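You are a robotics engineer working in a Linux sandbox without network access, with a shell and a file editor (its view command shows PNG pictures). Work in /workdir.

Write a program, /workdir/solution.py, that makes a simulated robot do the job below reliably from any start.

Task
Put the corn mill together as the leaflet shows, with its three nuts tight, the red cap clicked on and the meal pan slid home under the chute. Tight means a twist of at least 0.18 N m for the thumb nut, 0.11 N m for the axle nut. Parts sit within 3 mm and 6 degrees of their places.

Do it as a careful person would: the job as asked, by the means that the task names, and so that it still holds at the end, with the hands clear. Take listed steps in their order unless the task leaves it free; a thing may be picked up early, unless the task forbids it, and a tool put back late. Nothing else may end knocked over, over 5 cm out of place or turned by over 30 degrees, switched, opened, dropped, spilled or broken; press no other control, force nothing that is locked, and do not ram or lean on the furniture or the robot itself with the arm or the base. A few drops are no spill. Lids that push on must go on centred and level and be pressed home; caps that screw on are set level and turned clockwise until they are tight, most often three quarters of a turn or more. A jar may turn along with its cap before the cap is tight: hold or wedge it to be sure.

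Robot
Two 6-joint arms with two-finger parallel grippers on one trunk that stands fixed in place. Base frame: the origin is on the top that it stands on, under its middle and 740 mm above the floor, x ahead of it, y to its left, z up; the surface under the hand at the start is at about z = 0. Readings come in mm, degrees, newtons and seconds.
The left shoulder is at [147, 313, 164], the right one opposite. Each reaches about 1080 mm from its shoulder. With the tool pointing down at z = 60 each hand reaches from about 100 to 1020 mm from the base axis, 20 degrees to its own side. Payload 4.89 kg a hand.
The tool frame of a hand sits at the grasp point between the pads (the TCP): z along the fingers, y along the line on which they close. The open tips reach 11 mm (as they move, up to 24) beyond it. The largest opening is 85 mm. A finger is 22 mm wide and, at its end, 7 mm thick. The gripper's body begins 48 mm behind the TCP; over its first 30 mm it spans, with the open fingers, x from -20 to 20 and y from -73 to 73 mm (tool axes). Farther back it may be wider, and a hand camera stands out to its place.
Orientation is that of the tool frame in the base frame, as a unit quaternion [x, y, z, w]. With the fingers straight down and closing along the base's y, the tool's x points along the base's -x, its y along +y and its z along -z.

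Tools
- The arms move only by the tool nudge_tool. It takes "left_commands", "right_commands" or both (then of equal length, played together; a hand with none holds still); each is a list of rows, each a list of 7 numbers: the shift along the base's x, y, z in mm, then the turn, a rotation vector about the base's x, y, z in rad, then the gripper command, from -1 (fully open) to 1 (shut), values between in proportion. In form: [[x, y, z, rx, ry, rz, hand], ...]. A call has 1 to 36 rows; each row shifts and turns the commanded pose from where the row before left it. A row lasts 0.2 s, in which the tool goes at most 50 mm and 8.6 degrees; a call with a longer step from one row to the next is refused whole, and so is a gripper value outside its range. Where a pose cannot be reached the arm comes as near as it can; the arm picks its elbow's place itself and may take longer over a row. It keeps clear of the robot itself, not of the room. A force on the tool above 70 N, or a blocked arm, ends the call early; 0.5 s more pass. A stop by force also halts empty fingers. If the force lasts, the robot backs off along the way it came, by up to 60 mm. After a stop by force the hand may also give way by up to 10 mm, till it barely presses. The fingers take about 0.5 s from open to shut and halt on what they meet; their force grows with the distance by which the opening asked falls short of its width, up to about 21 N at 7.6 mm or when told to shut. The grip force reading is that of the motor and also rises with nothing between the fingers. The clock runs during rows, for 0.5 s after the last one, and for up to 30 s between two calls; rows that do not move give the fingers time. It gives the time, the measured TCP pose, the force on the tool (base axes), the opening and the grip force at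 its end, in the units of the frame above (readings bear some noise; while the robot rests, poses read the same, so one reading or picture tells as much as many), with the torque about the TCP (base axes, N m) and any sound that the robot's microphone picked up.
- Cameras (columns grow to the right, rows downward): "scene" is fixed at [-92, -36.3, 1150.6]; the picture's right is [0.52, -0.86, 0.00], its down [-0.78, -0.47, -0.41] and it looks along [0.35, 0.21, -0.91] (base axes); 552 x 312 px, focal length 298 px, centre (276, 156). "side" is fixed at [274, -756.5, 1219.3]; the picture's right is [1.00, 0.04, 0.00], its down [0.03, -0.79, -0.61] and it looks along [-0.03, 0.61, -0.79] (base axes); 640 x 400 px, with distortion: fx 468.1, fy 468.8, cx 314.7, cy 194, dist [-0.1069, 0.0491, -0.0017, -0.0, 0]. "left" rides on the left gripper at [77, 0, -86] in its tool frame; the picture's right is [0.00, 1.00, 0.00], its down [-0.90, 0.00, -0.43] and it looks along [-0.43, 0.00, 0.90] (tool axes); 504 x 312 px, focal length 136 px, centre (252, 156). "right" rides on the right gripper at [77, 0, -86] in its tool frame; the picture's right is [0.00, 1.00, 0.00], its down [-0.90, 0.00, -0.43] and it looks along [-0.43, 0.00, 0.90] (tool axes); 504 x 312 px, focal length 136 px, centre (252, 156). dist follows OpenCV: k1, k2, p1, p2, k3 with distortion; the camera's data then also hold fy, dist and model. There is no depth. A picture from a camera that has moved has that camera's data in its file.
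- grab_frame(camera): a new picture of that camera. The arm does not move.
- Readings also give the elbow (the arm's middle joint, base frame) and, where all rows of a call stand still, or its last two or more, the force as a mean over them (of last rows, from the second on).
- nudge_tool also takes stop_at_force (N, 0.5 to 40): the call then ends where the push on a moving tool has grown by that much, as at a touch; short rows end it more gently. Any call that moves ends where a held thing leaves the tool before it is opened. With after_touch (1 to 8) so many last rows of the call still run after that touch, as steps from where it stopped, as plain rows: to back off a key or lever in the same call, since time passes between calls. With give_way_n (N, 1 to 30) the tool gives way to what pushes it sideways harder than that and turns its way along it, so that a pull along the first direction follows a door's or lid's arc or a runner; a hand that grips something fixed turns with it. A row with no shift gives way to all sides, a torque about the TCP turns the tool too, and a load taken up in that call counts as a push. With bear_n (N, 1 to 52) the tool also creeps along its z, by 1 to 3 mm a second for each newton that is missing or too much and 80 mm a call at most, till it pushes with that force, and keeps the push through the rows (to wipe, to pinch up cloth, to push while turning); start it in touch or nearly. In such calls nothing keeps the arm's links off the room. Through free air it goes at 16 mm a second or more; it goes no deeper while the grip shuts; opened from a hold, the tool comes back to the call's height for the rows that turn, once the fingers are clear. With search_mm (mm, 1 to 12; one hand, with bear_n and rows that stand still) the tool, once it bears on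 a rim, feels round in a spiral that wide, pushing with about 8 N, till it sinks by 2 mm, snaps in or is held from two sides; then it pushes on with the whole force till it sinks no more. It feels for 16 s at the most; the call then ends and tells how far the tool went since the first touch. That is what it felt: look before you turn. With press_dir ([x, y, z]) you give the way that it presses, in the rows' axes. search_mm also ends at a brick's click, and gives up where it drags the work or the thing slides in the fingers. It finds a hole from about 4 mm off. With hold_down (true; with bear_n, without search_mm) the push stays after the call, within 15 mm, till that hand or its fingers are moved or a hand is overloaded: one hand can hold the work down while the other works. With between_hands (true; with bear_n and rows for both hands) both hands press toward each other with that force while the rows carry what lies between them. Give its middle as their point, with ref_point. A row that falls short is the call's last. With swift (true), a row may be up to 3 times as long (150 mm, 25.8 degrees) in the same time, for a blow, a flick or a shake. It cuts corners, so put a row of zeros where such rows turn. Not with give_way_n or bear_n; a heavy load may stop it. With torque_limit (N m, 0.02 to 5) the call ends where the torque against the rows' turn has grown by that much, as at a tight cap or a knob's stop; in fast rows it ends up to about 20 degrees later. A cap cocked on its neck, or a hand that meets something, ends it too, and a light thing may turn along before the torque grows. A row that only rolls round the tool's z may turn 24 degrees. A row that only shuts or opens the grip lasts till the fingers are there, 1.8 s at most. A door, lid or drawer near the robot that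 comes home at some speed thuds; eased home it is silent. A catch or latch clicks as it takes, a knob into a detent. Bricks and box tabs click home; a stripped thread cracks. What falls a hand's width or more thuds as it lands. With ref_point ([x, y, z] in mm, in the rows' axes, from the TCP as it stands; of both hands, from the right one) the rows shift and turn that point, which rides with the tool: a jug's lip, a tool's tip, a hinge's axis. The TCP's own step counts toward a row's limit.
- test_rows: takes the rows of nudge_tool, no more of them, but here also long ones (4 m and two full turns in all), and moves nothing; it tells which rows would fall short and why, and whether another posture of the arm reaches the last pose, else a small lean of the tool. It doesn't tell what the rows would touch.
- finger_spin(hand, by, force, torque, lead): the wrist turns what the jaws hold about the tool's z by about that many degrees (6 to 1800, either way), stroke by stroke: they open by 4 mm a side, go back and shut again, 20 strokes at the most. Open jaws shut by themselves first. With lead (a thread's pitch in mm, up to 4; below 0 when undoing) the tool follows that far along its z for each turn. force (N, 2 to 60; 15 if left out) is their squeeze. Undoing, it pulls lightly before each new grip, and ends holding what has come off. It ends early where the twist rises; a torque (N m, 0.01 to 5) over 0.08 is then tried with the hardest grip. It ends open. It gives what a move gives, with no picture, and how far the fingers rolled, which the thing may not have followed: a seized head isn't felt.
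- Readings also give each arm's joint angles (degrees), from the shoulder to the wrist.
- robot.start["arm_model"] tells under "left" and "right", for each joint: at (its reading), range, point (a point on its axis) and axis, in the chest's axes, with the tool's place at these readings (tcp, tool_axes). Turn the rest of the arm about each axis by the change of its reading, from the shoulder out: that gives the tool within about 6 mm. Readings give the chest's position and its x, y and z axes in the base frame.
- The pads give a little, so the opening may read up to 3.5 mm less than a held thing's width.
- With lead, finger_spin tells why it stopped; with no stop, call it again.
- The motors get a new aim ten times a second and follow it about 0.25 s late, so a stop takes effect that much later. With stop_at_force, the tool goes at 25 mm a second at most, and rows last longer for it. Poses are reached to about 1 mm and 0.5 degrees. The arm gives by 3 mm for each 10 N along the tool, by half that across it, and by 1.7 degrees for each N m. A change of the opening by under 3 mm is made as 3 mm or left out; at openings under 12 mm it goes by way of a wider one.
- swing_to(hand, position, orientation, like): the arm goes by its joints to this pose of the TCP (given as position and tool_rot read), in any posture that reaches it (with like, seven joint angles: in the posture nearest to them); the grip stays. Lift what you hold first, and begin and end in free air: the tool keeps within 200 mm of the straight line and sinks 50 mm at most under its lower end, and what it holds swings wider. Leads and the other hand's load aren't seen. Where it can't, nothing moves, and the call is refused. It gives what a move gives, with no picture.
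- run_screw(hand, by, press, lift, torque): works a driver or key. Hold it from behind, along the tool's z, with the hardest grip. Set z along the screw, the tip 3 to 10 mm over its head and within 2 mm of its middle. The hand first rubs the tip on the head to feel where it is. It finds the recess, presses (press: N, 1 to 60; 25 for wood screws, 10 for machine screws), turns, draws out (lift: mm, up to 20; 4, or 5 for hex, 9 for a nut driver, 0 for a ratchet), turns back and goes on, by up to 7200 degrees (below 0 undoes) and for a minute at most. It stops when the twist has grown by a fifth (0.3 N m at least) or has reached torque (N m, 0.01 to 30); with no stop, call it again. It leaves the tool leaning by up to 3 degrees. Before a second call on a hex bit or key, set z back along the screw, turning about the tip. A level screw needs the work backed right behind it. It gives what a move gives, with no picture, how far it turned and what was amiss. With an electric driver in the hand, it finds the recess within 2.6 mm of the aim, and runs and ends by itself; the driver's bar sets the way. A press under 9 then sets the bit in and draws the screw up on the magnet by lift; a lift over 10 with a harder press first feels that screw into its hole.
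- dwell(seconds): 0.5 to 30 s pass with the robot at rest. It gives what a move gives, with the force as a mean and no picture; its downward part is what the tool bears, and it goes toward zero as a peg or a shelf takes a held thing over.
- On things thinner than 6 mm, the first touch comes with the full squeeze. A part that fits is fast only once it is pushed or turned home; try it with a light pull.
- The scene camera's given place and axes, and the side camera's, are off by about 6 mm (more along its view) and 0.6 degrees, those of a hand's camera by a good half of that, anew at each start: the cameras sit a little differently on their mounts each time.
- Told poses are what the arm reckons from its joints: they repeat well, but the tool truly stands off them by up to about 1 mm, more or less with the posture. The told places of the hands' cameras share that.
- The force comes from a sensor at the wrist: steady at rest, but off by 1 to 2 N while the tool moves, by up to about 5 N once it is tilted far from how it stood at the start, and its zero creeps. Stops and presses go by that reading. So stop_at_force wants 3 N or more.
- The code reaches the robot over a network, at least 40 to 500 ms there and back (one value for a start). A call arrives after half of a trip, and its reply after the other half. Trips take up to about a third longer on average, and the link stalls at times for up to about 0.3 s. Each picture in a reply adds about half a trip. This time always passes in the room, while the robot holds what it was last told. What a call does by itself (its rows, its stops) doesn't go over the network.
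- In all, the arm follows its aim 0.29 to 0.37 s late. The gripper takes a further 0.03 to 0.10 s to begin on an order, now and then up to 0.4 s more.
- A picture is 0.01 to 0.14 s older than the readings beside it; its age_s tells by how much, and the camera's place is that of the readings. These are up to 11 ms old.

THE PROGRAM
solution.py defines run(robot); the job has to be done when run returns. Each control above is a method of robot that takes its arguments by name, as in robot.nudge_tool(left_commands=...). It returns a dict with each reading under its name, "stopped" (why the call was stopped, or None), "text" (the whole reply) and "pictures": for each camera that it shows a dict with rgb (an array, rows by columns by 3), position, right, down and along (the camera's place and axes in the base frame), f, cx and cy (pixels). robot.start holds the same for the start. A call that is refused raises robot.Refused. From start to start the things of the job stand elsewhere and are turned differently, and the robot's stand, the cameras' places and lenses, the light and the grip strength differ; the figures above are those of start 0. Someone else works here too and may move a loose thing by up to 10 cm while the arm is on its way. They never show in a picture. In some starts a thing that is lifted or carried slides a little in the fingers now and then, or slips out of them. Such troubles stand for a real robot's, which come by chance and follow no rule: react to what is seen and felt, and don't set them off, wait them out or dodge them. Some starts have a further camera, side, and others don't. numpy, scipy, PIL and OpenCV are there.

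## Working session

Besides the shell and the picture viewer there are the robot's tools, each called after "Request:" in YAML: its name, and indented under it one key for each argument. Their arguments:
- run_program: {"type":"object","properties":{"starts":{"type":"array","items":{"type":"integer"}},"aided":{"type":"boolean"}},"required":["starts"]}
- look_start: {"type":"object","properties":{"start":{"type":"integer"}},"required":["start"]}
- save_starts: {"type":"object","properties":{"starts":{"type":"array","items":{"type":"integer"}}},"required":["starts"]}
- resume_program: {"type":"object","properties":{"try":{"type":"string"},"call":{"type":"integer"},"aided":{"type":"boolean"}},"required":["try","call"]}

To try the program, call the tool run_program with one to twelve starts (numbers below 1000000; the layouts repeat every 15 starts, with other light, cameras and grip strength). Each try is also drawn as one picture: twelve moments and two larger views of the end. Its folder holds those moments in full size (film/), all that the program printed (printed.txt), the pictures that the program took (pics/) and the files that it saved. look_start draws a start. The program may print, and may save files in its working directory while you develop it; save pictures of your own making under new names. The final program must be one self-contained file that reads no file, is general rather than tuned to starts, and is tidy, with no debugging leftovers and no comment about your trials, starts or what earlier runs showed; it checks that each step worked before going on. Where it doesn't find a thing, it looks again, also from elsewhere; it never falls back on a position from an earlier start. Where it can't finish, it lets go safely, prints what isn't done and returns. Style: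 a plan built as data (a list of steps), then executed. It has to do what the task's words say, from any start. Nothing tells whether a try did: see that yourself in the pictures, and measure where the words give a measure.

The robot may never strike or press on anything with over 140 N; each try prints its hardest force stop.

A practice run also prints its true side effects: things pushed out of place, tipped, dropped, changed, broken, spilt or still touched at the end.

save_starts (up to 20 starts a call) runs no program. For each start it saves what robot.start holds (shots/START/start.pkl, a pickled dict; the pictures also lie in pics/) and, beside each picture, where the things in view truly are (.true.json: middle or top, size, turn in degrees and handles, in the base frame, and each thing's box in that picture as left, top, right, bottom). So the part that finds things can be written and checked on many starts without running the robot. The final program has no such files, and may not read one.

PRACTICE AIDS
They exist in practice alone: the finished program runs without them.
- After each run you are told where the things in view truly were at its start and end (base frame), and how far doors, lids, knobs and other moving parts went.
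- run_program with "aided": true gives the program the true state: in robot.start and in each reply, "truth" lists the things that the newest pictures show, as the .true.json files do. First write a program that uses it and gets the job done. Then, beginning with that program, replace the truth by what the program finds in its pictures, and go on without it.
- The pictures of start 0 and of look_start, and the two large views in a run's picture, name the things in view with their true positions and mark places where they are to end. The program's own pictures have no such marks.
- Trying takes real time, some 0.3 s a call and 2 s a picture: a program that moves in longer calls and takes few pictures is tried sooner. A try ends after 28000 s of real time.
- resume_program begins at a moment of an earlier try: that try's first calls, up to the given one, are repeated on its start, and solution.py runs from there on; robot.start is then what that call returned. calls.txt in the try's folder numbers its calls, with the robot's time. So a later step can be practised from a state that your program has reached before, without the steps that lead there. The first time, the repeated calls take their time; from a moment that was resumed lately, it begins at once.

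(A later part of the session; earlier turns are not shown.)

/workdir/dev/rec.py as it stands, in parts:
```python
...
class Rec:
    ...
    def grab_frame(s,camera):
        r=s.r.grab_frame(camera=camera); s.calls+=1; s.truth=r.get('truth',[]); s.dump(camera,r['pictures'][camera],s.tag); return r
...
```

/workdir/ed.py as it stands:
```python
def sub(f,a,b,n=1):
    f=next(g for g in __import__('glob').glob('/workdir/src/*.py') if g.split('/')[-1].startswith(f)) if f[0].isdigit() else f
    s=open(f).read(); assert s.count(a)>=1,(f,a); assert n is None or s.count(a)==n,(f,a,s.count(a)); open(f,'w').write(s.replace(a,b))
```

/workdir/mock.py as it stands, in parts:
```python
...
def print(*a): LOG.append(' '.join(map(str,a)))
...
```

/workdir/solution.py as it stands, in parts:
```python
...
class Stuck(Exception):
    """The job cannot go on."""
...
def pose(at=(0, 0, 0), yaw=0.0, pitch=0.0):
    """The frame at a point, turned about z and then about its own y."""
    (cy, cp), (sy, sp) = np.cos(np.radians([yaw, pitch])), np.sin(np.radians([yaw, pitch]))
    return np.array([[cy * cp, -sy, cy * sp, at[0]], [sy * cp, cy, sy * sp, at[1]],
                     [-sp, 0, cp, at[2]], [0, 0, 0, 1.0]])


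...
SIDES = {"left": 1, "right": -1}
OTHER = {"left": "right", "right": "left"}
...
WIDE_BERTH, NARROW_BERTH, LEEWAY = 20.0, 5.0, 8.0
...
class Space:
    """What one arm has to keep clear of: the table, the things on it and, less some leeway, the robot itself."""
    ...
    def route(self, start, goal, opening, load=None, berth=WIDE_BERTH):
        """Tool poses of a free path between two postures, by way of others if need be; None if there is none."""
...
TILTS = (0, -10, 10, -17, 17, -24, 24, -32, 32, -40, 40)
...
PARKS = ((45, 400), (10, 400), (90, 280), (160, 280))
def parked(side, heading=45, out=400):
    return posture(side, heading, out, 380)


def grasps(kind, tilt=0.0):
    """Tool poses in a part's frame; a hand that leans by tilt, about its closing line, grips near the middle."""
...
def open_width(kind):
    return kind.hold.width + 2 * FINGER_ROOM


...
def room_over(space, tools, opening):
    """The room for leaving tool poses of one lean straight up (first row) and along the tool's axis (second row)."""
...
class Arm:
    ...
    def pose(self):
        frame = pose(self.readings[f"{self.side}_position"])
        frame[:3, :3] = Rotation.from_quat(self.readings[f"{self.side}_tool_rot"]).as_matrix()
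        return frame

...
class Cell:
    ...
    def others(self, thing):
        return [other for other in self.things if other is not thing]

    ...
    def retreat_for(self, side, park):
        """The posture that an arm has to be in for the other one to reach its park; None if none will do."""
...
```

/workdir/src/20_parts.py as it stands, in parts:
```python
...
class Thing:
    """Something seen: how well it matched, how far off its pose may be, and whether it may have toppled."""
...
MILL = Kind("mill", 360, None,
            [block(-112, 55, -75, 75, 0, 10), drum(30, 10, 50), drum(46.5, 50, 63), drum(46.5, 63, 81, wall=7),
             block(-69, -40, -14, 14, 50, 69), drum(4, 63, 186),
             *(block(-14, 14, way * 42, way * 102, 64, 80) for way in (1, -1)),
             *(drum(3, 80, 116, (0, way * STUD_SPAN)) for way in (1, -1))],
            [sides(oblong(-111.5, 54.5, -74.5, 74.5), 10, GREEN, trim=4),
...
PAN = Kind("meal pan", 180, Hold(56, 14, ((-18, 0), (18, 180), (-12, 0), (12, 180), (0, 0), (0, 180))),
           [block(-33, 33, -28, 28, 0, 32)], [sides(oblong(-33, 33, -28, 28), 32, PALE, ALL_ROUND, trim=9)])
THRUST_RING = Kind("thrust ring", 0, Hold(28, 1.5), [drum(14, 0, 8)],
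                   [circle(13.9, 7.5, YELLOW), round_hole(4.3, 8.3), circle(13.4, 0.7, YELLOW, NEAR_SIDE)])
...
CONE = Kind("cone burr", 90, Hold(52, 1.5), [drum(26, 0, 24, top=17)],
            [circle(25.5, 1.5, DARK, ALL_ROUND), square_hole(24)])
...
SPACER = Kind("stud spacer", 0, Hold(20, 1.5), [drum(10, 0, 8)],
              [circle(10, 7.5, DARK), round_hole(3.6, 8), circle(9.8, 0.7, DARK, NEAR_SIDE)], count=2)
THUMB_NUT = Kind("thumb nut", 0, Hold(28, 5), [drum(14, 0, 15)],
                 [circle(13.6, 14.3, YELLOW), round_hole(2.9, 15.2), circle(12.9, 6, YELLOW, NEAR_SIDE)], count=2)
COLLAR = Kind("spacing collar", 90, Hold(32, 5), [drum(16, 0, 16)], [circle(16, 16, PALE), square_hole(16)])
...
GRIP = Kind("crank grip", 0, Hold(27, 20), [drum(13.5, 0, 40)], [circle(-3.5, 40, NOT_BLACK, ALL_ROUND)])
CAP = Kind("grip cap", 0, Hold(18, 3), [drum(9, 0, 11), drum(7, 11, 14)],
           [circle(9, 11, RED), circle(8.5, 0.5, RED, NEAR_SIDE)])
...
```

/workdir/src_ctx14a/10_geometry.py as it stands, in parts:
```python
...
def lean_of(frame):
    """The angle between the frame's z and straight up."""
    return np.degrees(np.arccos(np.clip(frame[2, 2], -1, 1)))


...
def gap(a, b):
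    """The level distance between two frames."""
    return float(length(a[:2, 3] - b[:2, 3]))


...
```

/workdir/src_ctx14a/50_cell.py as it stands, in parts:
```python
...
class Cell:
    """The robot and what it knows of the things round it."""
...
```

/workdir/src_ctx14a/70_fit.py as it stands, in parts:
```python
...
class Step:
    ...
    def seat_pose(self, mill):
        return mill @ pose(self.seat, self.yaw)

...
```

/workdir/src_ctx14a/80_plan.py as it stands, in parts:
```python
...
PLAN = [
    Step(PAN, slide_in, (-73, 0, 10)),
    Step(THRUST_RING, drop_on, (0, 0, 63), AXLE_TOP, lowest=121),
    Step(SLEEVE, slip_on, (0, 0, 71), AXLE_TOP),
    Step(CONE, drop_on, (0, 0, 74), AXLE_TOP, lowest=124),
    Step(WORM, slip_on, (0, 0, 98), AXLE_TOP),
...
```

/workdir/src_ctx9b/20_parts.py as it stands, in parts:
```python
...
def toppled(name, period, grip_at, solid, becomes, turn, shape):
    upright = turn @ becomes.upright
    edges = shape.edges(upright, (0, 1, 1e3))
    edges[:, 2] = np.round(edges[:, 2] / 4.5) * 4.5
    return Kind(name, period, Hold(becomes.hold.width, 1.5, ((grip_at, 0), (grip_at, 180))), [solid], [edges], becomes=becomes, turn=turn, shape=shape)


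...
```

View /workdir/v/w10.png

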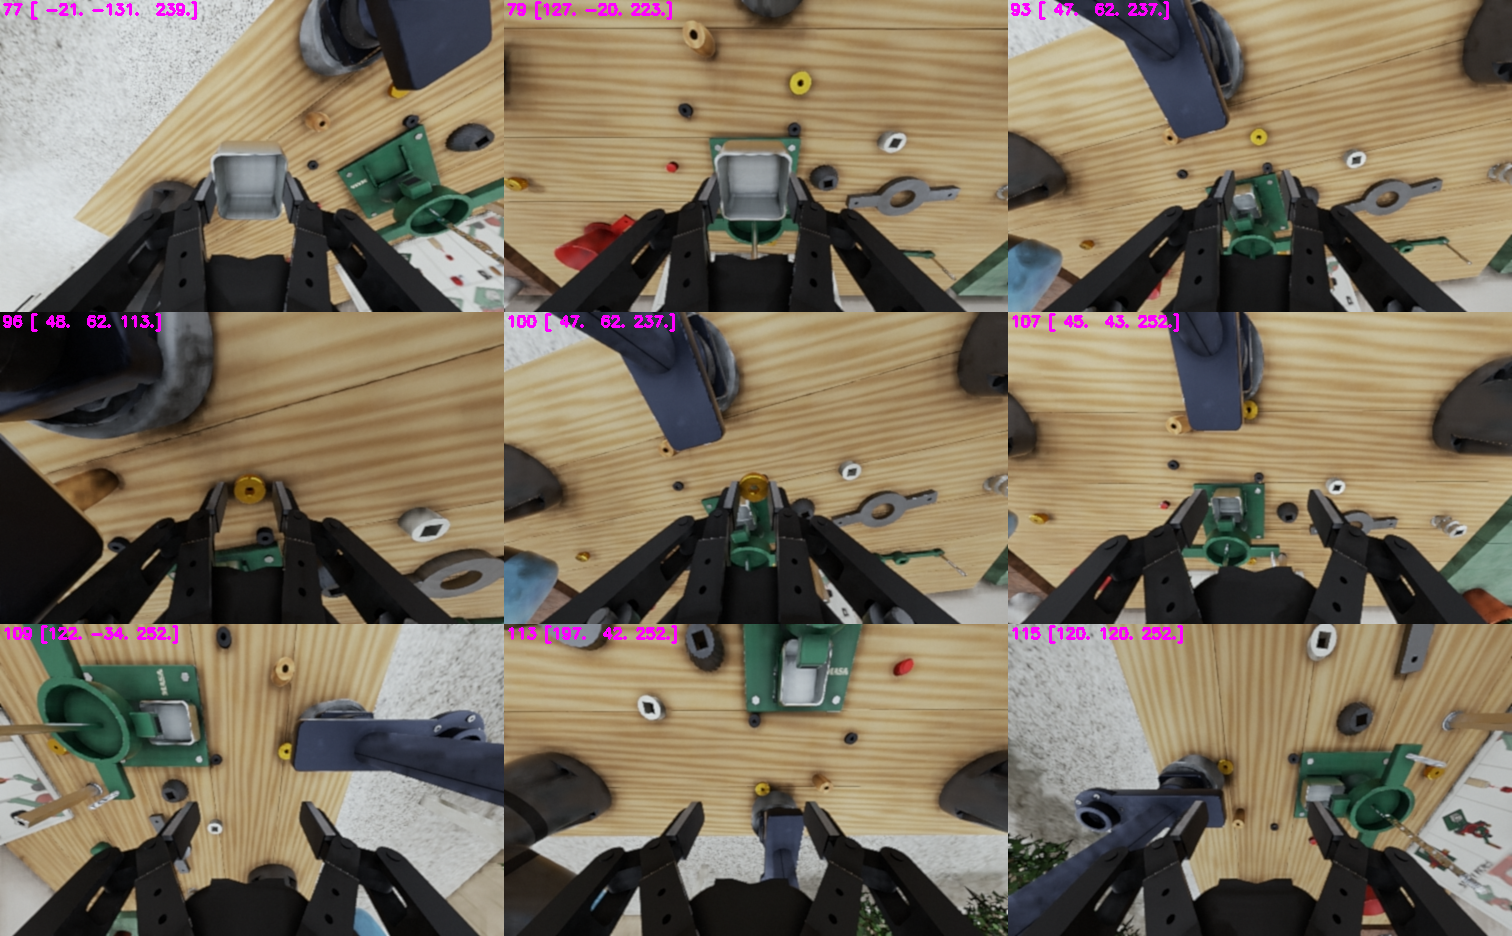

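```bash
cd /workdir && cat src/30_arm.py
```

```text
# ---------------------------------------------------------------- the robot's shape

SIDES = {"left": 1, "right": -1}
OTHER = {"left": "right", "right": "left"}
JOINT_LOW = np.array([-165, -90, 8, -60, 12, -170])
JOINT_HIGH = np.array([165, 105, 160, 268, 165, 170])
UPPER_ARM, FOREARM, ARM_OFFSET, WRIST_LINK, TOOL_LENGTH = 425, 392, 134, 100, 242
FULL_OPENING, PAD_HALF_WIDTH, PAD_BALLS = 85.0, 11.0, 16
CAMERA_AT = np.array([77.0, 0, -86])
STAND = [drum(55, 0, 45), block(-115, 55, -22, 22, 45, 105)]
BASES = [drum(68, 0, 70, (60, y), top=80) for y in (420, -420)]
POLE = np.array([-15.0, 0, 100]), np.array([-220.0, 0, 800])
LINK_MARGIN, HAND_MARGIN, STAND_MARGIN, SHOULDER_PADDING = 25.0, 20.0, 10.0, 8.0


def tip_reach(opening):
    """How far the finger tips lie beyond the TCP."""
    return np.sqrt(57.5 ** 2 - (opening / 2 - 5.5) ** 2) - 33


def hand_balls(opening):
    """The gripper as balls (x, y, z, radius) in the tool frame; the pads come first."""
    tip, half = tip_reach(opening), opening / 2
    signs = list(itertools.product((1, -1), repeat=2))
    balls = [(5 * i, j * (half + 6.3), tip - z, 6.3) for i, j in signs for z in (6.3, 15, 24, 33)]
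    links = (((half + 21, tip - 48), (55 + 0.06 * opening, -62 - 0.22 * opening), 10, 9.5),
             ((half + 8, tip - 44), (14, -78), 11, 8))
    for start, end, x, radius in links:
        balls += [(i * x, j * y, z, radius) for i, j in signs for y, z in np.linspace(start, end, 4)]
    balls += [(0, y, z, 19) for y, z in ((-10, -65), (10, -65), (-22, -82), (22, -82), (-45, -82), (45, -82))]
    balls += [(24 * np.cos(a), 24 * np.sin(a), -105, 15) for a in np.arange(8) * np.pi / 4]
    balls += [(-40, j * 8, -96 + i * 8, 14) for i, j in signs]
    balls += [(82 + i * 9, j * 9, -95 - i * 4, 15) for i, j in signs]
    return np.array(balls + [(52, 0, -110, 10), (0, 0, -135, 39)], float)


def skeleton(side, joints):
    """The points and axes of an arm for rows of joint angles, and its tool poses."""
    j1, j2, j3, j4, j5, j6 = np.radians(np.atleast_2d(joints)).T[..., None]
    sign, zero = SIDES[side], np.zeros_like(j1)
    ahead = np.hstack([np.cos(j1), -sign * np.sin(j1), zero])
    inward = np.hstack([-np.sin(j1), -sign * np.cos(j1), zero])

    def leaning(angle):
        return np.sin(angle) * ahead + np.cos(angle) * UP

    base = np.array([60.0, 420 * sign, 164]) + zero
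    elbow = base + 7 * inward + UPPER_ARM * leaning(j2)
    wrist1 = elbow + FOREARM * leaning(j2 + j3)
    wrist2 = wrist1 + (ARM_OFFSET - 7) * inward
    link = leaning(j2 + j3 - j4 + np.pi / 2)
    wrist3 = wrist2 + WRIST_LINK * link
    z = np.cos(j5) * inward + np.sin(j5) * leaning(j2 + j3 - j4 + np.pi)
    x = -np.cos(j6) * link + sign * np.sin(j6) * np.cross(z, link)
    tool = np.tile(np.eye(4), (len(z), 1, 1))
    tool[:, :3] = np.stack([x, np.cross(z, x), z, wrist3 + TOOL_LENGTH * z], -1)
    return dict(base=base, inward=inward, upper=leaning(j2), elbow=elbow, wrist1=wrist1,
                wrist2=wrist2, wrist3=wrist3, link=link, z=z, tool=tool)


def joints_for(side, tools):
    """The elbow-up joint angles for tool poses; NaN where there are none in range."""
    tools = np.asarray(tools).reshape(-1, 4, 4)
    sign, x, z = SIDES[side], tools[:, :3, 0], tools[:, :3, 2]
    wrist = tools[:, :3, 3] - TOOL_LENGTH * z - [60, 420 * sign, 164]
    with np.errstate(invalid="ignore"):
        heading = np.arctan2(wrist[:, 1], wrist[:, 0]) + sign * np.arcsin(ARM_OFFSET / length(wrist[:, :2]))
        ahead = np.stack([np.cos(heading), np.sin(heading), 0 * heading], -1)
        inward = sign * np.cross(ahead, UP)
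        link = unit(sign * np.cross(inward, z))
        wrist = wrist - WRIST_LINK * link
        out, up = (wrist * ahead).sum(1), wrist[:, 2]
        j3 = np.arccos((out ** 2 + up ** 2 - UPPER_ARM ** 2 - FOREARM ** 2) / (2 * UPPER_ARM * FOREARM))
        j2 = np.arctan2(out, up) - np.arctan2(FOREARM * np.sin(j3), UPPER_ARM + FOREARM * np.cos(j3))
        j4 = j2 + j3 + np.pi / 2 - np.arctan2((link * ahead).sum(1), link[:, 2])
        j5 = np.arccos((z * inward).sum(1))
        j6 = np.arctan2(sign * (np.cross(z, link) * x).sum(1), -(link * x).sum(1))
        joints = np.degrees(np.stack([-sign * heading, j2, j3, j4, j5, j6], -1))
        joints[~((joints > JOINT_LOW) & (joints < JOINT_HIGH)).all(1)] = np.nan
    return joints


def limbs(bones):
    """An arm's links as capsules (start, end, radius): those at its shoulder, then the outer ones."""
    base, inward, elbow = bones["base"], bones["inward"], bones["elbow"]
    shoulder, w1, w2, w3 = base + 138 * inward, bones["wrist1"], bones["wrist2"], bones["wrist3"]
    inner = [(base - 164 * UP, base, 60), (base + 15 * inward, shoulder, 69),
             (shoulder, shoulder + 60 * bones["upper"], 66), (shoulder, shoulder + UPPER_ARM * bones["upper"], 53)]
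    outer = [(elbow + 25 * inward, elbow + 146 * inward, 66), (elbow, w1, 40), (w1 - 15 * inward, w2, 40),
             (w2 - 20 * bones["link"], w3, 40), (w3 - 20 * bones["z"], w3 + 97 * bones["z"], 40)]
    return inner, outer


def balls_along(capsules):
    """Capsules as rows of balls, one row for each posture."""
    rows = []
    for a, b, radius in capsules:
        count = int(length(b - a).max() / (0.8 * radius)) + 2
        centres = np.linspace(a, b, count, axis=1)
        rows.append(np.concatenate([centres, np.full_like(centres[..., :1], radius)], -1))
    return np.concatenate(rows, 1)


def balls_at(tools, balls):
    """Balls given in the tool frame, for each tool pose."""
    centres = np.einsum("nij,kj->nki", tools[:, :3, :3], balls[:, :3]) + tools[:, None, :3, 3]
    return np.concatenate([centres, np.broadcast_to(balls[:, 3:], centres[..., :1].shape)], -1)


def whole_arm(side, joints):
    """One posture of an arm with its hand, as capsules."""
    bones = skeleton(side, joints)
    hand = [((0, -40, -60), (0, 40, -60), 40), ((0, -45, -10), (0, 45, -10), 30), ((-30, 0, -100), (80, 0, -95), 28)]
    hand = [(carry(bones["tool"][0], a), carry(bones["tool"][0], b), radius) for a, b, radius in hand]
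    inner, outer = limbs(bones)
    return [(a[0], b[0], radius) for a, b, radius in inner + outer] + hand


# ---------------------------------------------------------------- keeping clear

ROOM = np.array([[-420, -860], [790, 860]])
JOINT_COST = np.array([1, 1, 1, 0.5, 0.5, 0.3])
TRAVEL_HEIGHT = 150.0
WIDE_BERTH, NARROW_BERTH, LEEWAY = 20.0, 5.0, 8.0
SIDESTEPS = ((80, 0, 0), (-80, 0, 0), (0, 80, 0), (0, -80, 0))


def effort(start, end):
    """How much an arm has to move between two postures."""
    return length((end - start) * JOINT_COST)


@dataclass
class Space:
    """What one arm has to keep clear of: the table, the things on it and, less some leeway, the robot itself."""
    side: str
    things: list
    other_joints: np.ndarray
    leeway: float = 0.0

    def clearance(self, joints, opening, load=None):
        """The room to spare for each posture, negative where it collides; load is balls in the tool frame."""
        spare = np.full(len(joints), -np.inf)
        valid = np.isfinite(joints).all(1)
        if not valid.any():
            return spare
        bones = skeleton(self.side, joints[valid])
        inner, outer = limbs(bones)
        gripper = hand_balls(opening)
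        own = gripper if load is None else np.vstack([gripper, load])
        hand = balls_at(bones["tool"], own)
        front = np.concatenate([hand, balls_along(outer[2:])], 1)
        shoulder = balls_along(inner[1:])
        balls = np.concatenate([front, balls_along(outer[:2]), shoulder], 1)
        centres, radii = balls[..., :3], balls[..., 3]
        order = np.arange(balls.shape[1])
        is_hand, is_shoulder = order < len(own), order >= balls.shape[1] - shoulder.shape[1]
        kept = radii + np.select([order < len(gripper), is_hand], [HAND_MARGIN, 0], LINK_MARGIN)
        body = [off_segment(group[..., :3], a[:, None], b[:, None]) - kept[:, :group.shape[1]] - radius
                for group, capsules in ((front, inner), (hand, outer[:2])) for a, b, radius in capsules]
        body += [off_segment(centres, a, b) - kept - radius
                 for a, b, radius in whole_arm(OTHER[self.side], self.other_joints) + [(*POLE, 25)]]
        body += [depth_off(STAND, centres) - radii - STAND_MARGIN,
                 depth_off(BASES, front[..., :3]) - kept[:, :front.shape[1]]]
        least = np.min([room.min(1) for room in body], 0) + self.leeway
        least = np.where(least < 0, least, 2 * least + 4)
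        walls = np.minimum(centres[..., :2] - ROOM[0], ROOM[1] - centres[..., :2]).min(-1) - radii
        least = np.minimum(least, np.minimum(walls.min(1), (centres[..., 2] - radii)[:, PAD_BALLS:].min(1) - 4))
        kept = radii + np.select([is_hand, is_shoulder], [0, -SHOULDER_PADDING], 8)
        for thing in self.things:
            local = carry(inverse(thing.pose), centres)
            near = length(local) < thing.kind.extent + radii + 60
            room = np.full(radii.shape, 50.0)
            room[near] = depth_off(thing.kind.solids, local[near]) - kept[near] - thing.doubt
            least = np.minimum(least, np.where(is_shoulder & (room > 0), 50, room).min(1))
        spare[valid] = least
        return spare

    def room_at(self, tools, opening, load=None):
        return self.clearance(joints_for(self.side, tools), opening, load)

    def sweep(self, start, goal):
        """Joint angles from start to goal, in steps that a row can make."""
        tools = skeleton(self.side, np.linspace(start, goal, 25))["tool"]
        shift = length(np.diff(tools[:, :3, 3], axis=0)).max() / 42
        turn = max(np.degrees(length(turn_between(a, b))) for a, b in zip(tools, tools[1:])) / 7.5
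        return np.linspace(start, goal, int(24 * max(shift, turn)) + 2)

    def stops_near(self, end, far_end, berth):
        """The postures by way of which a path may leave one of its ends."""
        tool = skeleton(self.side, end)["tool"][0]
        tools = [frame for rise in (40, 100, 180) for frame in (raised(tool, rise), tool @ pose((0, 0, -rise)))]
        stops = list(joints_for(self.side, tools + [shifted(tool, by) for by in SIDESTEPS if berth < WIDE_BERTH]))
        for (out, z), share in itertools.product(((280, 380), (400, 200), (400, 330), (560, 330)), (0, 0.5)):
            stops.append(posture(self.side, 0, out, z))
            stops[-1][[0, 5]] = (end + share * (far_end - end))[[0, 5]]
        return stops

    def route(self, start, goal, opening, load=None, berth=WIDE_BERTH):
        """Tool poses of a free path between two postures, by way of others if need be; None if there is none."""
        if length(goal - start) < 1:
            return []
        ends = self.clearance(np.array([start, goal]), opening, load)
        if ends[1] < -3:
            return None
        end_points, known = skeleton(self.side, [start, goal])["tool"][:, :3, 3], {}
        floor = min(*end_points[:, 2], TRAVEL_HEIGHT) - 5
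        stops = [start, goal, *self.stops_near(start, goal, berth), *self.stops_near(goal, start, berth)]

        def leg(i, j):
            if (i, j) not in known:
                steps = self.sweep(stops[i], stops[j])
                fine = np.linspace(stops[i], stops[j], 2 * len(steps) - 1)
                tools = skeleton(self.side, fine)["tool"]
                away = length(tools[:, None, :3, 3] - end_points)
                wanted = np.minimum(ends - 2 + berth / 130 * away, berth).min(1)
                free = tools[:, 2, 3].min() > floor and (self.clearance(fine, opening, load) > wanted).all()
                known[i, j] = steps[1:] if free else None
            return known[i, j]

        usable = 2 + np.flatnonzero(self.clearance(np.array(stops[2:]), opening, load) > NARROW_BERTH)
        chains = [(0, *via, 1) for count in range(3) for via in itertools.permutations(usable, count)]
        chains.sort(key=lambda chain: sum(effort(stops[i], stops[j]) + 5 for i, j in zip(chain, chain[1:])))
        for chain in chains:
            pairs = list(zip(chain, chain[1:]))
            if all(leg(*pair) is not None for pair in pairs[:1] + pairs[:0:-1]):
                return skeleton(self.side, np.vstack([leg(*pair) for pair in pairs]))["tool"]
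        return self.route(start, goal, opening, load, NARROW_BERTH) if berth > NARROW_BERTH else None


def posture(side, heading, out, z):
    """The joint angles with the tool down, that far out along a heading (positive outward) and that high."""
    sign = SIDES[side]
    joints = joints_for(side, pose((60 + out, (420 - ARM_OFFSET) * sign, z), 0, 180))[0]
    joints[0] = -heading
    return joints


def robot_balls(side, joints, other_joints, opening):
    """What of the robot may show in a hand camera's picture, as balls: its body and arms, then that hand's fingers."""
    balls = [[(0, 0, 20, 52), (20, 0, 75, 42), (-40, 0, 75, 42), (-90, 0, 75, 42)]]
    balls.append(balls_along([(POLE[0][None], POLE[1][None], 25)])[0])
    balls.append(balls_along([(a[None], b[None], radius) for a, b, radius in whole_arm(OTHER[side], other_joints)])[0])
    bones, fingers = skeleton(side, joints), hand_balls(opening)
    inner, outer = limbs(bones)
    balls.append(balls_along(inner + outer[:2])[0])
    return np.vstack(balls), balls_at(bones["tool"], fingers[fingers[:, 2] > -90])[0]
```

```bash
cd /workdir && sed -n 110,135p src/20_parts.py && cat > w60.py <<'EOF'
import time, numpy as np
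src=open('solution.py').read(); exec(src)
def Y(kind,x,y,yaw=0): return Thing(kind,pose((x,y,0),yaw))
mill=Thing(MILL,pose((310,-20,0)),doubt=0)
loose=[Y(SPACER,156,-124),Y(SPACER,184,42),Y(GRIP,78,-82),Y(COLLAR,204,201),Y(CONE,276,108)]
for kind,(x,y) in ((THRUST_RING,(58,27)),(THRUST_RING,(66,0)),(THRUST_RING,(40,52)),(THRUST_RING,(0,66)),(SPACER,(55,26)),(THUMB_NUT,(58,27)),(CAP,(55,24)),(COLLAR,(60,28)),(THRUST_RING,(70,33)),(THRUST_RING,(80,36))):
    t=Y(kind,x,y)
    for lee in (0,8,14):
        out=[]
        for tilt in (*TILTS,48,-48,56,-56):
            best=-99
            for side in SIDES:
                for pk in PARKS[:1]:
                    sp=Space(side,[mill]+loose,parked(OTHER[side],*pk),lee)
                    best=max(best,room_over(sp,t.pose@grasps(kind,tilt),open_width(kind)).max())
            out.append(round(best))
        print(kind.name,(x,y),lee,out)
print((*TILTS,48,-48,56,-56))
EOF
time python w60.py
```

```text
        x, y, half_x, half_y, r0, r1, _, z1, _ = np.array(self.solids, float).T
        self.height = z1.max()
        self.radius = (np.hypot(abs(x) + half_x, abs(y) + half_y) + np.maximum(r0, r1)).max()
        self.extent = np.hypot(self.radius, self.height)
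        self.any_way_round = self.radius < 45 and not self.becomes
        grid = np.mgrid[-108:109:12, -48:49:12, 4:self.height:8].reshape(3, -1).T
        inside = grid[depth_off([(*solid[:-1], np.inf) for solid in self.solids], grid) < 1]
        self.balls = np.c_[inside, np.full(len(inside), 7.0)]


@dataclass(eq=False)
class Thing:
    """Something seen: how well it matched, how far off its pose may be, and whether it may have toppled."""
    kind: Kind
    pose: np.ndarray
    match: float = 1.0
    doubt: float = 1.0
    upset: bool = False


STUD_SPAN = 88.0
MILL = Kind("mill", 360, None,
            [block(-112, 55, -75, 75, 0, 10), drum(30, 10, 50), drum(46.5, 50, 63), drum(46.5, 63, 81, wall=7),
             block(-69, -40, -14, 14, 50, 69), drum(4, 63, 186),
             *(block(-14, 14, way * 42, way * 102, 64, 80) for way in (1, -1)),
             *(drum(3, 80, 116, (0, way * STUD_SPAN)) for way in (1, -1))],
thrust ring (58, 27) 0 [-19, -8, -18, -8, -18, -9, -9, -9, -9, -8, -8, -6, -6, -5, -15]
thrust ring (58, 27) 8 [-11, 0, -10, 0, -10, -1, -1, -1, -1, 4, 4, 7, 5, 11, -15]
thrust ring (58, 27) 14 [-5, 15, -4, 16, -4, 14, 14, 14, 14, 16, 16, 19, 5, 15, -15]
thrust ring (66, 0) 0 [-18, -8, -20, -5, -18, -5, -5, -5, -5, -4, -4, -7, -7, -7, -15]
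thrust ring (66, 0) 8 [-10, 0, -12, 10, -10, 10, 10, 11, 11, 5, 13, -1, -1, 5, -15]
thrust ring (66, 0) 14 [-4, 15, -6, 19, -4, 19, 19, 15, 20, 17, 20, 14, -1, 7, -15]
thrust ring (40, 52) 0 [-17, -4, -17, -8, -15, -9, -11, -9, -9, -7, -7, -8, -8, -11, -15]
thrust ring (40, 52) 8 [-9, 11, -9, 5, -7, -1, -3, -1, -1, 0, 0, 0, 0, -3, -15]
thrust ring (40, 52) 14 [-3, 23, -3, 17, -1, 14, 11, 15, 15, 15, 15, 12, 5, 9, -15]
thrust ring (0, 66) 0 [-19, -6, -17, -4, -18, -13, -19, -12, -6, -11, -4, -2, -9, -11, -15]
thrust ring (0, 66) 8 [-11, 7, -9, 12, -10, -5, -11, -4, 8, -3, 13, 16, -1, -3, -15]
thrust ring (0, 66) 14 [-5, 19, -3, 24, -4, 7, -5, 8, 20, 11, 24, 20, 5, -1, -15]
stud spacer (55, 26) 0 [-22, -8, -20, -12, -21, -13, -13, -13, -13, -12, -12, -11, -11, -9, -15]
stud spacer (55, 26) 8 [-14, 4, -12, -4, -13, -5, -5, -5, -5, -4, -4, -3, -3, -1, -15]
stud spacer (55, 26) 14 [-8, 16, -6, 8, -7, 5, 5, 6, 6, 8, 8, 11, 6, 14, -15]
thumb nut (58, 27) 0 [-19, -5, -18, -3, -13, -4, -4, -5, -5, -5, -5, -4, -4, -3, -12]
thumb nut (58, 27) 8 [-11, 10, -10, 15, -5, 12, 12, 9, 9, 10, 10, 11, 9, 14, -12]
thumb nut (58, 27) 14 [-5, 22, -4, 27, 5, 24, 24, 21, 21, 22, 22, 23, 9, 18, -12]
grip cap (55, 24) 0 [-22, -9, -21, -9, -16, -11, -11, -12, -12, -12, -12, -11, -11, -10, -13]
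grip cap (55, 24) 8 [-14, -1, -13, -1, -8, -3, -3, -4, -4, -4, -4, -3, -3, -2, -13]
grip cap (55, 24) 14 [-8, 13, -7, 15, -2, 10, 10, 8, 8, 9, 9, 10, 7, 13, -13]
spacing collar (60, 28) 0 [-17, -5, -16, -1, -12, -1, -1, -2, -2, -2, -2, -1, -1, 0, -12]
spacing collar (60, 28) 8 [-9, 10, -8, 18, -4, 17, 17, 15, 15, 15, 15, 17, 9, 19, -12]
spacing collar (60, 28) 14 [-3, 22, -2, 30, 9, 29, 29, 27, 27, 27, 27, 24, 9, 19, -12]
thrust ring (70, 33) 0 [-15, -8, -6, -2, -7, 11, 11, 11, 11, 13, 13, 16, 5, 15, -15]
thrust ring (70, 33) 8 [-7, 5, 9, 17, 7, 27, 27, 27, 27, 24, 24, 20, 5, 15, -15]
thrust ring (70, 33) 14 [-1, 17, 21, 29, 19, 31, 31, 28, 28, 24, 24, 20, 5, 15, -15]
thrust ring (80, 36) 0 [-14, -3, -1, 14, 10, 29, 27, 28, 28, 24, 24, 20, 5, 15, -15]
thrust ring (80, 36) 8 [-6, 15, 18, 30, 26, 31, 31, 28, 28, 24, 24, 20, 5, 15, -15]
thrust ring (80, 36) 14 [5, 27, 30, 33, 33, 31, 31, 28, 28, 24, 24, 20, 5, 15, -15]
(0, -10, 10, -17, 17, -24, 24, -32, 32, -40, 40, 48, -48, 56, -56)
real	0m35.802s
user	0m35.845s
sys	0m0.074s
```

```bash
cd /workdir && cp -r src src_ctx14b && cp solution.py solution_047.py && python - <<'EOF'
from ed import sub
sub('20', '''    """Something seen: how well it matched, how far off its pose may be, and whether it may have toppled."""
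''', '''    """Something seen: how well it matched, how far off its pose may be, and whether it may have toppled.

    To take it, the hand may come closer to the robot itself than usual by leeway.
    """
''')
sub('20', '''    upset: bool = False
''', '''    upset: bool = False
    leeway: float = 0.0
''')
sub('30', '''WIDE_BERTH, NARROW_BERTH, LEEWAY = 20.0, 5.0, 8.0''', '''WIDE_BERTH, NARROW_BERTH, LEEWAY = 20.0, 5.0, 8.0''')
sub('32', '''        space = Space(side, others, park)
''', '''        space = Space(side, others, park, thing.leeway)
''')
sub('32', '''max(straight, -2):''', '''max(straight, -2 - LEEWAY):''')
sub('50', '''        return Space(side, self.others(without), self.arms[OTHER[side]].joints)
''', '''        return Space(side, self.others(without), self.arms[OTHER[side]].joints, without.leeway if without else 0.0)
''')
sub('50', '''        retreat, space = self.retreat_for(side, plan.park), Space(side, self.others(thing), plan.park)
''', '''        retreat, space = self.retreat_for(side, plan.park), Space(side, self.others(thing), plan.park, thing.leeway)
''')
sub('50', '''        return (Space(side, self.things, plan.park).route(retreat, over_part, opening) is not None
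''', '''        return (replace(space, things=self.things).route(retreat, over_part, opening) is not None
''')
sub('80', '''            break
    raise Stuck(f"the {step.kind.name} cannot be reached")''', '''            if all(part.leeway for part in parts):
                break
            for part in parts:
                part.leeway = LEEWAY
    raise Stuck(f"the {step.kind.name} cannot be reached")''')
EOF
python lint.py; cat dev/log.py | head -60; cat build.py
```

```text
dups []
unused ['run']
unused methods []
unused attrs set()
undefined step top
undefined kind top
undefined y top
import traceback
LOG=open('log.txt','w',buffering=1); G={}
def say(*a): print(f"[{G['R'].rd['clock']:.0f}]",*a,file=LOG)
def print(*a,file=None,_p=print):
    if file: _p(*a,file=file)
    else: say('!!',*a)
def tru(kind,near):
    T=[t for t in G['R'].truth if t['name']==kind.name]
    return min(T,key=lambda t:length(true_pose(t)[:3,3]-near[:3,3])) if T else None
def diff(kind,est,frame=None):
    t=tru(kind,est)
    if not t: return 'no truth'
    P=true_pose(t); d=P[:3,3]-est[:3,3]
    if frame is not None: d=d@frame[:3,:3]
    return f"true-est {d.round(1)} yaw {wrap(yaw_of(P)-yaw_of(est),kind.period) if kind.period else 0:.1f} tilt {t['tilt']}/{lean_of(est):.1f}"
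def wrapf(name,before=None,after=None):
    f=globals()[name]
    def g(*a,**k):
        s=before(*a,**k) if before else None
        r=f(*a,**k)
        if after: after(r,s,*a,**k)
        return r
    globals()[name]=g
def _pick0(cell,plan):
    thing=plan.thing
    G['R'].tag='pick '+thing.kind.name; say('PICK',thing.kind.name,thing.pose[:2,3].round(),plan.side,'lean %.0f'%(180-lean_of(plan.grasp)),'worth %.1f'%plan.worth,'park %.0f'%-plan.park[0],'call',G['R'].calls)
def _pick1(r,s,cell,plan):
    a=cell.arms[plan.side]; say('  lifted w',a.width,'held',a.load.pose[:3,3],diff(a.load.kind,held_pose(a),a.pose))
wrapf('pick',_pick0,_pick1)
def _m0(cell,side): G['R'].tag='held '+cell.arms[side].load.kind.name; return cell.arms[side].load.pose.copy()
def _m1(r,s,cell,side):
    a=cell.arms[side]; say('  measured',(a.load.pose-s)[:3,3],'match %.2f'%G['match'],diff(a.load.kind,held_pose(a),a.pose))
wrapf('measure_load',_m0,_m1)
def _f1(r,s,*a,**k): G['match']=r.match
wrapf('fit',None,_f1)
def _s1(r,s,arm,z,edges):
    h=held_pose(arm); say('  sink to %.1f'%z,'stop' if r else 'free','foot',(h[:3,3]-G['c'].mill_for[arm.side][:3,3]*[1,1,0]).round(1),'F',arm.force,diff(arm.load.kind,h),G['R'].sound)
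wrapf('sink',None,_s1)
def _t1(r,s,arm,step,slack): say('  tighten most %.2f'%r,'T',arm.twist,'slack',slack,'room %.0f'%arm.roll_room[0],diff(arm.load.kind,held_pose(arm)),G['R'].sound)
wrapf('tighten',None,_t1)
def _h0(arm,at): return (arm.roll_room[0],arm.twist,arm.force)
def _h1(r,s,arm,at):
    t=tru(arm.load.kind,held_pose(arm)); say('  hold: room was %.0f T %.2f'%s[:2],'F',s[2],'w',arm.width,'z %.1f/%.1f'%(arm.pose[2,3],at[2]),t and (t['foot_top_z'][0],t['yaw']))
wrapf('take_new_hold',_h0,_h1)
def _p1(r,s,cell,side,view): say('  pin',pin_offset(cell,side),diff(CRANK,next(t for t in cell.fitted if t.kind is CRANK).pose))
wrapf('find_crank',None,_p1)
_stay=Arm.stay
def stay(self,rows=1,**o):
    p=self.pose; r=_stay(self,rows,**o)
    if o: say('  stay',o,'moved',(self.pose-p)[:3,3].round(1),'z %.1f'%self.pose[2,3],'F',self.force,(r or '')[:70],diff(self.load.kind,held_pose(self)) if self.load else '',G['R'].sound)
    return r
Arm.stay=stay
def _c1(r,s,cell,step):
    G['R'].tag='done '+step.kind.name
    t=tru(step.kind,cell.fitted[-1].pose); m=cell.mill.pose
    say('DONE',step.kind.name,t and ((true_pose(t)[:3,3]-m[:3,3]*[1,1,0]).round(1),t['yaw'],t['tilt']),'call',G['R'].calls)
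    pickle.dump(dict(cams={h:cell.cameras[h].correction for h in SIDES},mill=cell.mill.pose,mill_for=cell.mill_for,leaflet=cell.leaflet.pose,pts=cell.table_points,table=cell.table,
       loose=[(t.kind.name,t.pose,t.match) for t in cell.loose],fitted=[(t.kind.name,t.pose) for t in cell.fitted],call=G['R'].calls,opening={h:cell.arms[h].opening for h in SIDES}),open(f'state{len(cell.fitted):02d}.pkl','wb'))
wrapf('carry_out',None,_c1)
_prepare=Cell.prepare
"""build.py [dev files...]: solution.py = src/*.py (+ dev files)"""
import glob,sys
s=''.join(open(f).read() for f in sorted(glob.glob('/workdir/src/*.py')))
for f in sys.argv[1:]: s+='\n\n'+open(f).read()
open('/workdir/solution.py','w').write(s); compile(s,'solution.py','exec'); print(len(s.splitlines()),'lines')
```

```bash
cd /workdir && echo "PLAN[:] = PLAN[:2]" > dev/x13.py && python build.py dev/rec.py dev/log.py dev/x13.py
```

```text
2294 lines
```

Request:
run_program:
  starts: [206]
  aided: true

```text
start 206: the program ran to its end; ended at 204 s after 89 calls; force stops 0; side effects: none; picture: runs/048_start206/film.png
truly, at the start (base frame, mm): thrust ring middle [120.0, 42.0, 4.0], turned 175.0 degrees; square drive sleeve middle [444.0, 106.0, 50.0], turned -129.0 degrees; cone burr middle [276.0, 108.0, 12.0], turned -166.0 degrees; feed worm middle [308.0, 485.0, 19.0], turned 14.0 degrees; burr ring middle [322.0, 271.0, 6.0], turned -83.0 degrees; corn hopper middle [448.0, -380.0, 28.0], turned 127.0 degrees; stud spacer middle [156.0, -124.0, 4.0], turned -80.0 degrees; stud spacer middle [184.0, 42.0, 4.0], turned -86.0 degrees; spacing collar middle [204.0, 201.0, 8.0], turned -5.0 degrees; mill crank middle [507.0, 351.0, 29.0], turned 84.0 degrees; crank grip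 middle [78.0, -82.0, 20.0], turned 56.0 degrees; meal pan middle [38.0, -181.0, 16.0], turned -129.0 degrees; thumb nut middle [451.0, 17.0, 8.0], turned -109.0 degrees; thumb nut middle [288.0, -469.0, 8.0], turned 58.0 degrees; grip cap middle [253.0, -168.0, 7.0], turned 52.0 degrees; axle nut middle [389.0, -223.0, 10.0], turned -145.0 degrees
truly, at the end (base frame, mm): thrust ring middle [310.0, -21.0, 67.0], turned -103.0 degrees; square drive sleeve middle [444.0, 106.0, 50.0], turned -129.0 degrees; cone burr middle [276.0, 108.0, 12.0], turned -166.0 degrees; feed worm middle [308.0, 485.0, 19.0], turned 14.0 degrees; burr ring middle [322.0, 271.0, 6.0], turned -83.0 degrees; corn hopper middle [448.0, -380.0, 28.0], turned 127.0 degrees; stud spacer middle [156.0, -124.0, 4.0], turned -80.0 degrees; stud spacer middle [184.0, 42.0, 4.0], turned -86.0 degrees; spacing collar middle [204.0, 201.0, 8.0], turned -5.0 degrees; mill crank middle [507.0, 351.0, 29.0], turned 84.0 degrees; crank grip middle [78.0, -82.0, 20.0], turned 56.0 degrees; meal pan middle [237.0, -20.0, 26.0], turned -90.0 degrees; thumb nut middle [451.0, 17.0, 8.0], turned -109.0 degrees; thumb nut middle [288.0, -469.0, 8.0], turned 58.0 degrees; grip cap middle [253.0, -168.0, 7.0], turned 52.0 degrees; axle nut middle [389.0, -223.0, 10.0], turned -145.0 degrees
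```

```bash
cd /workdir && cat dev/rec.py; sed -n 60,100p dev/log.py; cat > dev/x13.py <<'EOF'
PAN_STEP = PLAN[0]
PLAN[:] = PLAN[1:2]
_fm = Cell.find_mill
def find_mill(self):
    self.robot.start["pictures"] = {s: self.robot.grab_frame(camera=s)["pictures"][s] for s in SIDES}
    _fm(self)
Cell.find_mill = find_mill
_sv = Cell.survey
def survey(self, views=()):
    if not self.fitted:
        self.fitted.append(Thing(PAN, PAN_STEP.seat_pose(self.mill.pose), doubt=0))
    _sv(self, views)
    if not any(t.kind is THRUST_RING and gap(t.pose, pose((58, 27, 0))) < 15 for t in self.loose):
        print("ring not surveyed", [(t.kind.name, t.pose[:2, 3].round()) for t in self.loose])
Cell.survey = survey
_pk = pick
def pick(cell, plan):
    print("PICK", plan.thing.kind.name, plan.thing.pose[:2, 3].round(), plan.side, round(180 - lean_of(plan.grasp)), plan.thing.leeway, round(plan.worth, 1))
    _pk(cell, plan)
EOF
python build.py dev/x13.py
```

```text
import pickle, time
np.set_printoptions(suppress=True,precision=2,linewidth=170)
def wrap(angle, period=360.0): return (angle + period / 2) % period - period / 2
Arm.force=property(lambda s:np.array(s.readings[f"{s.side}_contact_force"], float))
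KINDS={k.name:k for k in PARTS+[LEAFLET]}
def true_pose(t):
    P=pose((*t['centre'][:2],t['foot_top_z'][0]),t['yaw'])
    return {'meal pan':P@pose(yaw=90),'mill crank':P@pose((-16.5,0,0)),'leaflet':P@pose(yaw=90)@pose((-96.5,0,0))}.get(t['name'],P)
class Rec:
    """records pictures with readings"""
    def __init__(s,robot):
        s.r=robot; s.start=robot.start; s.Refused=robot.Refused; s.n=0; s.calls=0; s.sound=''; s.rd={k:v for k,v in robot.start.items() if k!='pictures'}; s.tag=''; s.truth=robot.start.get('truth',[])
        for h in SIDES:
            if h in robot.start.get('pictures',{}): s.dump(h,robot.start['pictures'][h],'start')
    def dump(s,h,p,tag):
        pickle.dump(dict(side=h,picture=p,rd={k:v for k,v in s.rd.items() if k not in('text','truth','arm_model')},truth=s.truth,tag=tag),open(f'v{s.n:03d}.pkl','wb')); s.n+=1
    def grab_frame(s,camera):
        r=s.r.grab_frame(camera=camera); s.calls+=1; s.truth=r.get('truth',[]); s.dump(camera,r['pictures'][camera],s.tag); return r
    def __getattr__(s,name):
        def f(**k):
            r=getattr(s.r,name)(**k); s.calls+=1; s.sound=' '.join(l for l in r['text'].split('\n') if 'sound' in l or 'heard' in l or 'click' in l or 'thud' in l or 'crack' in l); s.sound and say('    SOUND',s.sound,[k for k in r if 'sound' in k or 'heard' in k]); s.rd.update({k:v for k,v in r.items() if k!='pictures'}); s.truth=r.get('truth',s.truth); return r
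        return f
_prepare=Cell.prepare
def prepare(self):
    G['c']=self
    if 'STATE' in globals():
        S=pickle.loads(STATE); self.mill=Thing(MILL,S['mill'],doubt=0); self.mill_for=S['mill_for']; self.leaflet=Thing(LEAFLET,S['leaflet'],doubt=3); self.table_points=S['pts']; self.table=S.get('table',np.array([[-40,-590],[720,590]])+[0,S['mill'][1,3]])
        for h in SIDES: self.cameras[h].correction=S['cams'][h]
        self.loose=[Thing(KINDS[n],p,m) for n,p,m in S['loose']]; self.fitted=[Thing(KINDS[n],p,doubt=0) for n,p in S['fitted']]; return
    G['R'].tag='cal'; _prepare(self)
    say('prepared',{h:self.mill_for[h][:3,3] for h in SIDES},len(self.loose),[(t.kind.name,round(t.match,2)) for t in self.loose if t.match<.45])
Cell.prepare=prepare
if 'STATE' in globals(): PLAN=PLAN[len(pickle.loads(STATE)['fitted']):]
_run=run
def run(robot):
    G['R']=Rec(robot)
    try: _run(G['R'])
    except Exception: say('CRASH',traceback.format_exc())
    say('END')
def _cc1(r,s,cell,side,seat): say('  centred',diff(CRANK,cell.part(CRANK).pose))
wrapf('centre_crank',None,_cc1)
_withdraw=withdraw
def withdraw(cell,side):
    a=cell.arms[side]
    if a.width<3 and a.pose[2,3]>220: say('  tips at foot %.1f'%(a.pose[2,3]-tip_reach(0)-14),a.force,a.heard_click)
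    return _withdraw(cell,side)
_inspect=Cell.inspect
def inspect(self,thing):
    G['R'].tag='inspect '+thing.kind.part.name; n=G['R'].n; _inspect(self,thing)
    T=[(t['centre'],t['yaw'],t['tilt']) for t in G['R'].truth if t['name']==thing.kind.part.name and length(np.array(t['centre'][:2])-thing.pose[:2,3])<100]
    say('INSPECT',thing.kind.name,thing.pose[:2,3].round(),round(yaw_of(thing.pose)),'v',n,G['R'].n,'->',[(t.kind.name,t.pose[:2,3].round(),round(yaw_of(t.pose)),round(t.match,2)) for t in self.loose[-1:] if t.kind.part is thing.kind.part],'true',T)
Cell.inspect=inspect
_survey=Cell.survey
def survey(self,views=()):
    if not views: G['R'].tag='survey'
    _survey(self,views)
    if not views: say('SURVEY',[(t.kind.name,t.pose[:2,3].round(),round(t.match,2)) for t in self.loose])
Cell.survey=survey
_follow=Arm.follow
def follow(self,poses,**o):
    r=_follow(self,poses,**o)
    if r and not o: say('  STOPPED',r[:200],self.pose[:3,3],self.joints,self.force)
    return r
2180 lines
```

Request:
resume_program:
  try: "047_start206"
  call: 93
  aided: true

```text
start 206: the program ran to its end; ended at 434 s after 85 calls; force stops 0; side effects: none; picture: runs/049_start206/film.png
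truly, at the start (base frame, mm): thrust ring middle [120.0, 42.0, 4.0], turned 175.0 degrees; square drive sleeve middle [444.0, 106.0, 50.0], turned -129.0 degrees; cone burr middle [276.0, 108.0, 12.0], turned -166.0 degrees; feed worm middle [308.0, 485.0, 19.0], turned 14.0 degrees; burr ring middle [322.0, 271.0, 6.0], turned -83.0 degrees; corn hopper middle [448.0, -380.0, 28.0], turned 127.0 degrees; stud spacer middle [156.0, -124.0, 4.0], turned -80.0 degrees; stud spacer middle [184.0, 42.0, 4.0], turned -86.0 degrees; spacing collar middle [204.0, 201.0, 8.0], turned -5.0 degrees; mill crank middle [507.0, 351.0, 29.0], turned 84.0 degrees; crank grip middle [78.0, -82.0, 20.0], turned 56.0 degrees; meal pan middle [38.0, -181.0, 16.0], turned -129.0 degrees; thumb nut middle [451.0, 17.0, 8.0], turned -109.0 degrees; thumb nut middle [288.0, -469.0, 8.0], turned 58.0 degrees; grip cap middle [253.0, -168.0, 7.0], turned 52.0 degrees; axle nut middle [389.0, -223.0, 10.0], turned -145.0 degrees
truly, at the end (base frame, mm): thrust ring middle [310.0, -20.0, 67.0], turned 117.0 degrees; square drive sleeve middle [444.0, 106.0, 50.0], turned -129.0 degrees; cone burr middle [276.0, 108.0, 12.0], turned -166.0 degrees; feed worm middle [308.0, 485.0, 19.0], turned 14.0 degrees; burr ring middle [322.0, 271.0, 6.0], turned -83.0 degrees; corn hopper middle [448.0, -380.0, 28.0], turned 127.0 degrees; stud spacer middle [156.0, -124.0, 4.0], turned -80.0 degrees; stud spacer middle [184.0, 42.0, 4.0], turned -86.0 degrees; spacing collar middle [204.0, 201.0, 8.0], turned -5.0 degrees; mill crank middle [507.0, 351.0, 29.0], turned 84.0 degrees; crank grip middle [78.0, -82.0, 20.0], turned 56.0 degrees; meal pan middle [238.0, -20.0, 26.0], turned -90.0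 degrees; thumb nut middle [451.0, 17.0, 8.0], turned -109.0 degrees; thumb nut middle [288.0, -469.0, 8.0], turned 58.0 degrees; grip cap middle [253.0, -168.0, 7.0], turned 52.0 degrees; axle nut middle [389.0, -223.0, 10.0], turned -145.0 degrees
PICK thrust ring [59. 27.] right 17 8.0 9.8
PICK thrust ring [150. 120.] right 0 0.0 13.0
```

```bash
cd /workdir && python build.py && awk 'length>120' solution.py | head; diff solution_047.py solution.py
```

```text
2159 lines
245c245,248
<     """Something seen: how well it matched, how far off its pose may be, and whether it may have toppled."""
---
>     """Something seen: how well it matched, how far off its pose may be, and whether it may have toppled.
> 
>     To take it, the hand may come closer to the robot itself than usual by leeway.
>     """
250a254
>     leeway: float = 0.0
676c680
<     if min(backward, 10) > max(straight, -2):
---
>     if min(backward, 10) > max(straight, -2 - LEEWAY):
722c726
<         space = Space(side, others, park)
---
>         space = Space(side, others, park, thing.leeway)
1272c1276
<         return Space(side, self.others(without), self.arms[OTHER[side]].joints)
---
>         return Space(side, self.others(without), self.arms[OTHER[side]].joints, without.leeway if without else 0.0)
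1321c1325
<         retreat, space = self.retreat_for(side, plan.park), Space(side, self.others(thing), plan.park)
---
>         retreat, space = self.retreat_for(side, plan.park), Space(side, self.others(thing), plan.park, thing.leeway)
1327c1331
<         return (Space(side, self.things, plan.park).route(retreat, over_part, opening) is not None
---
>         return (replace(space, things=self.things).route(retreat, over_part, opening) is not None
2111c2115,2118
<             break
---
>             if all(part.leeway for part in parts):
>                 break
>             for part in parts:
>                 part.leeway = LEEWAY
```

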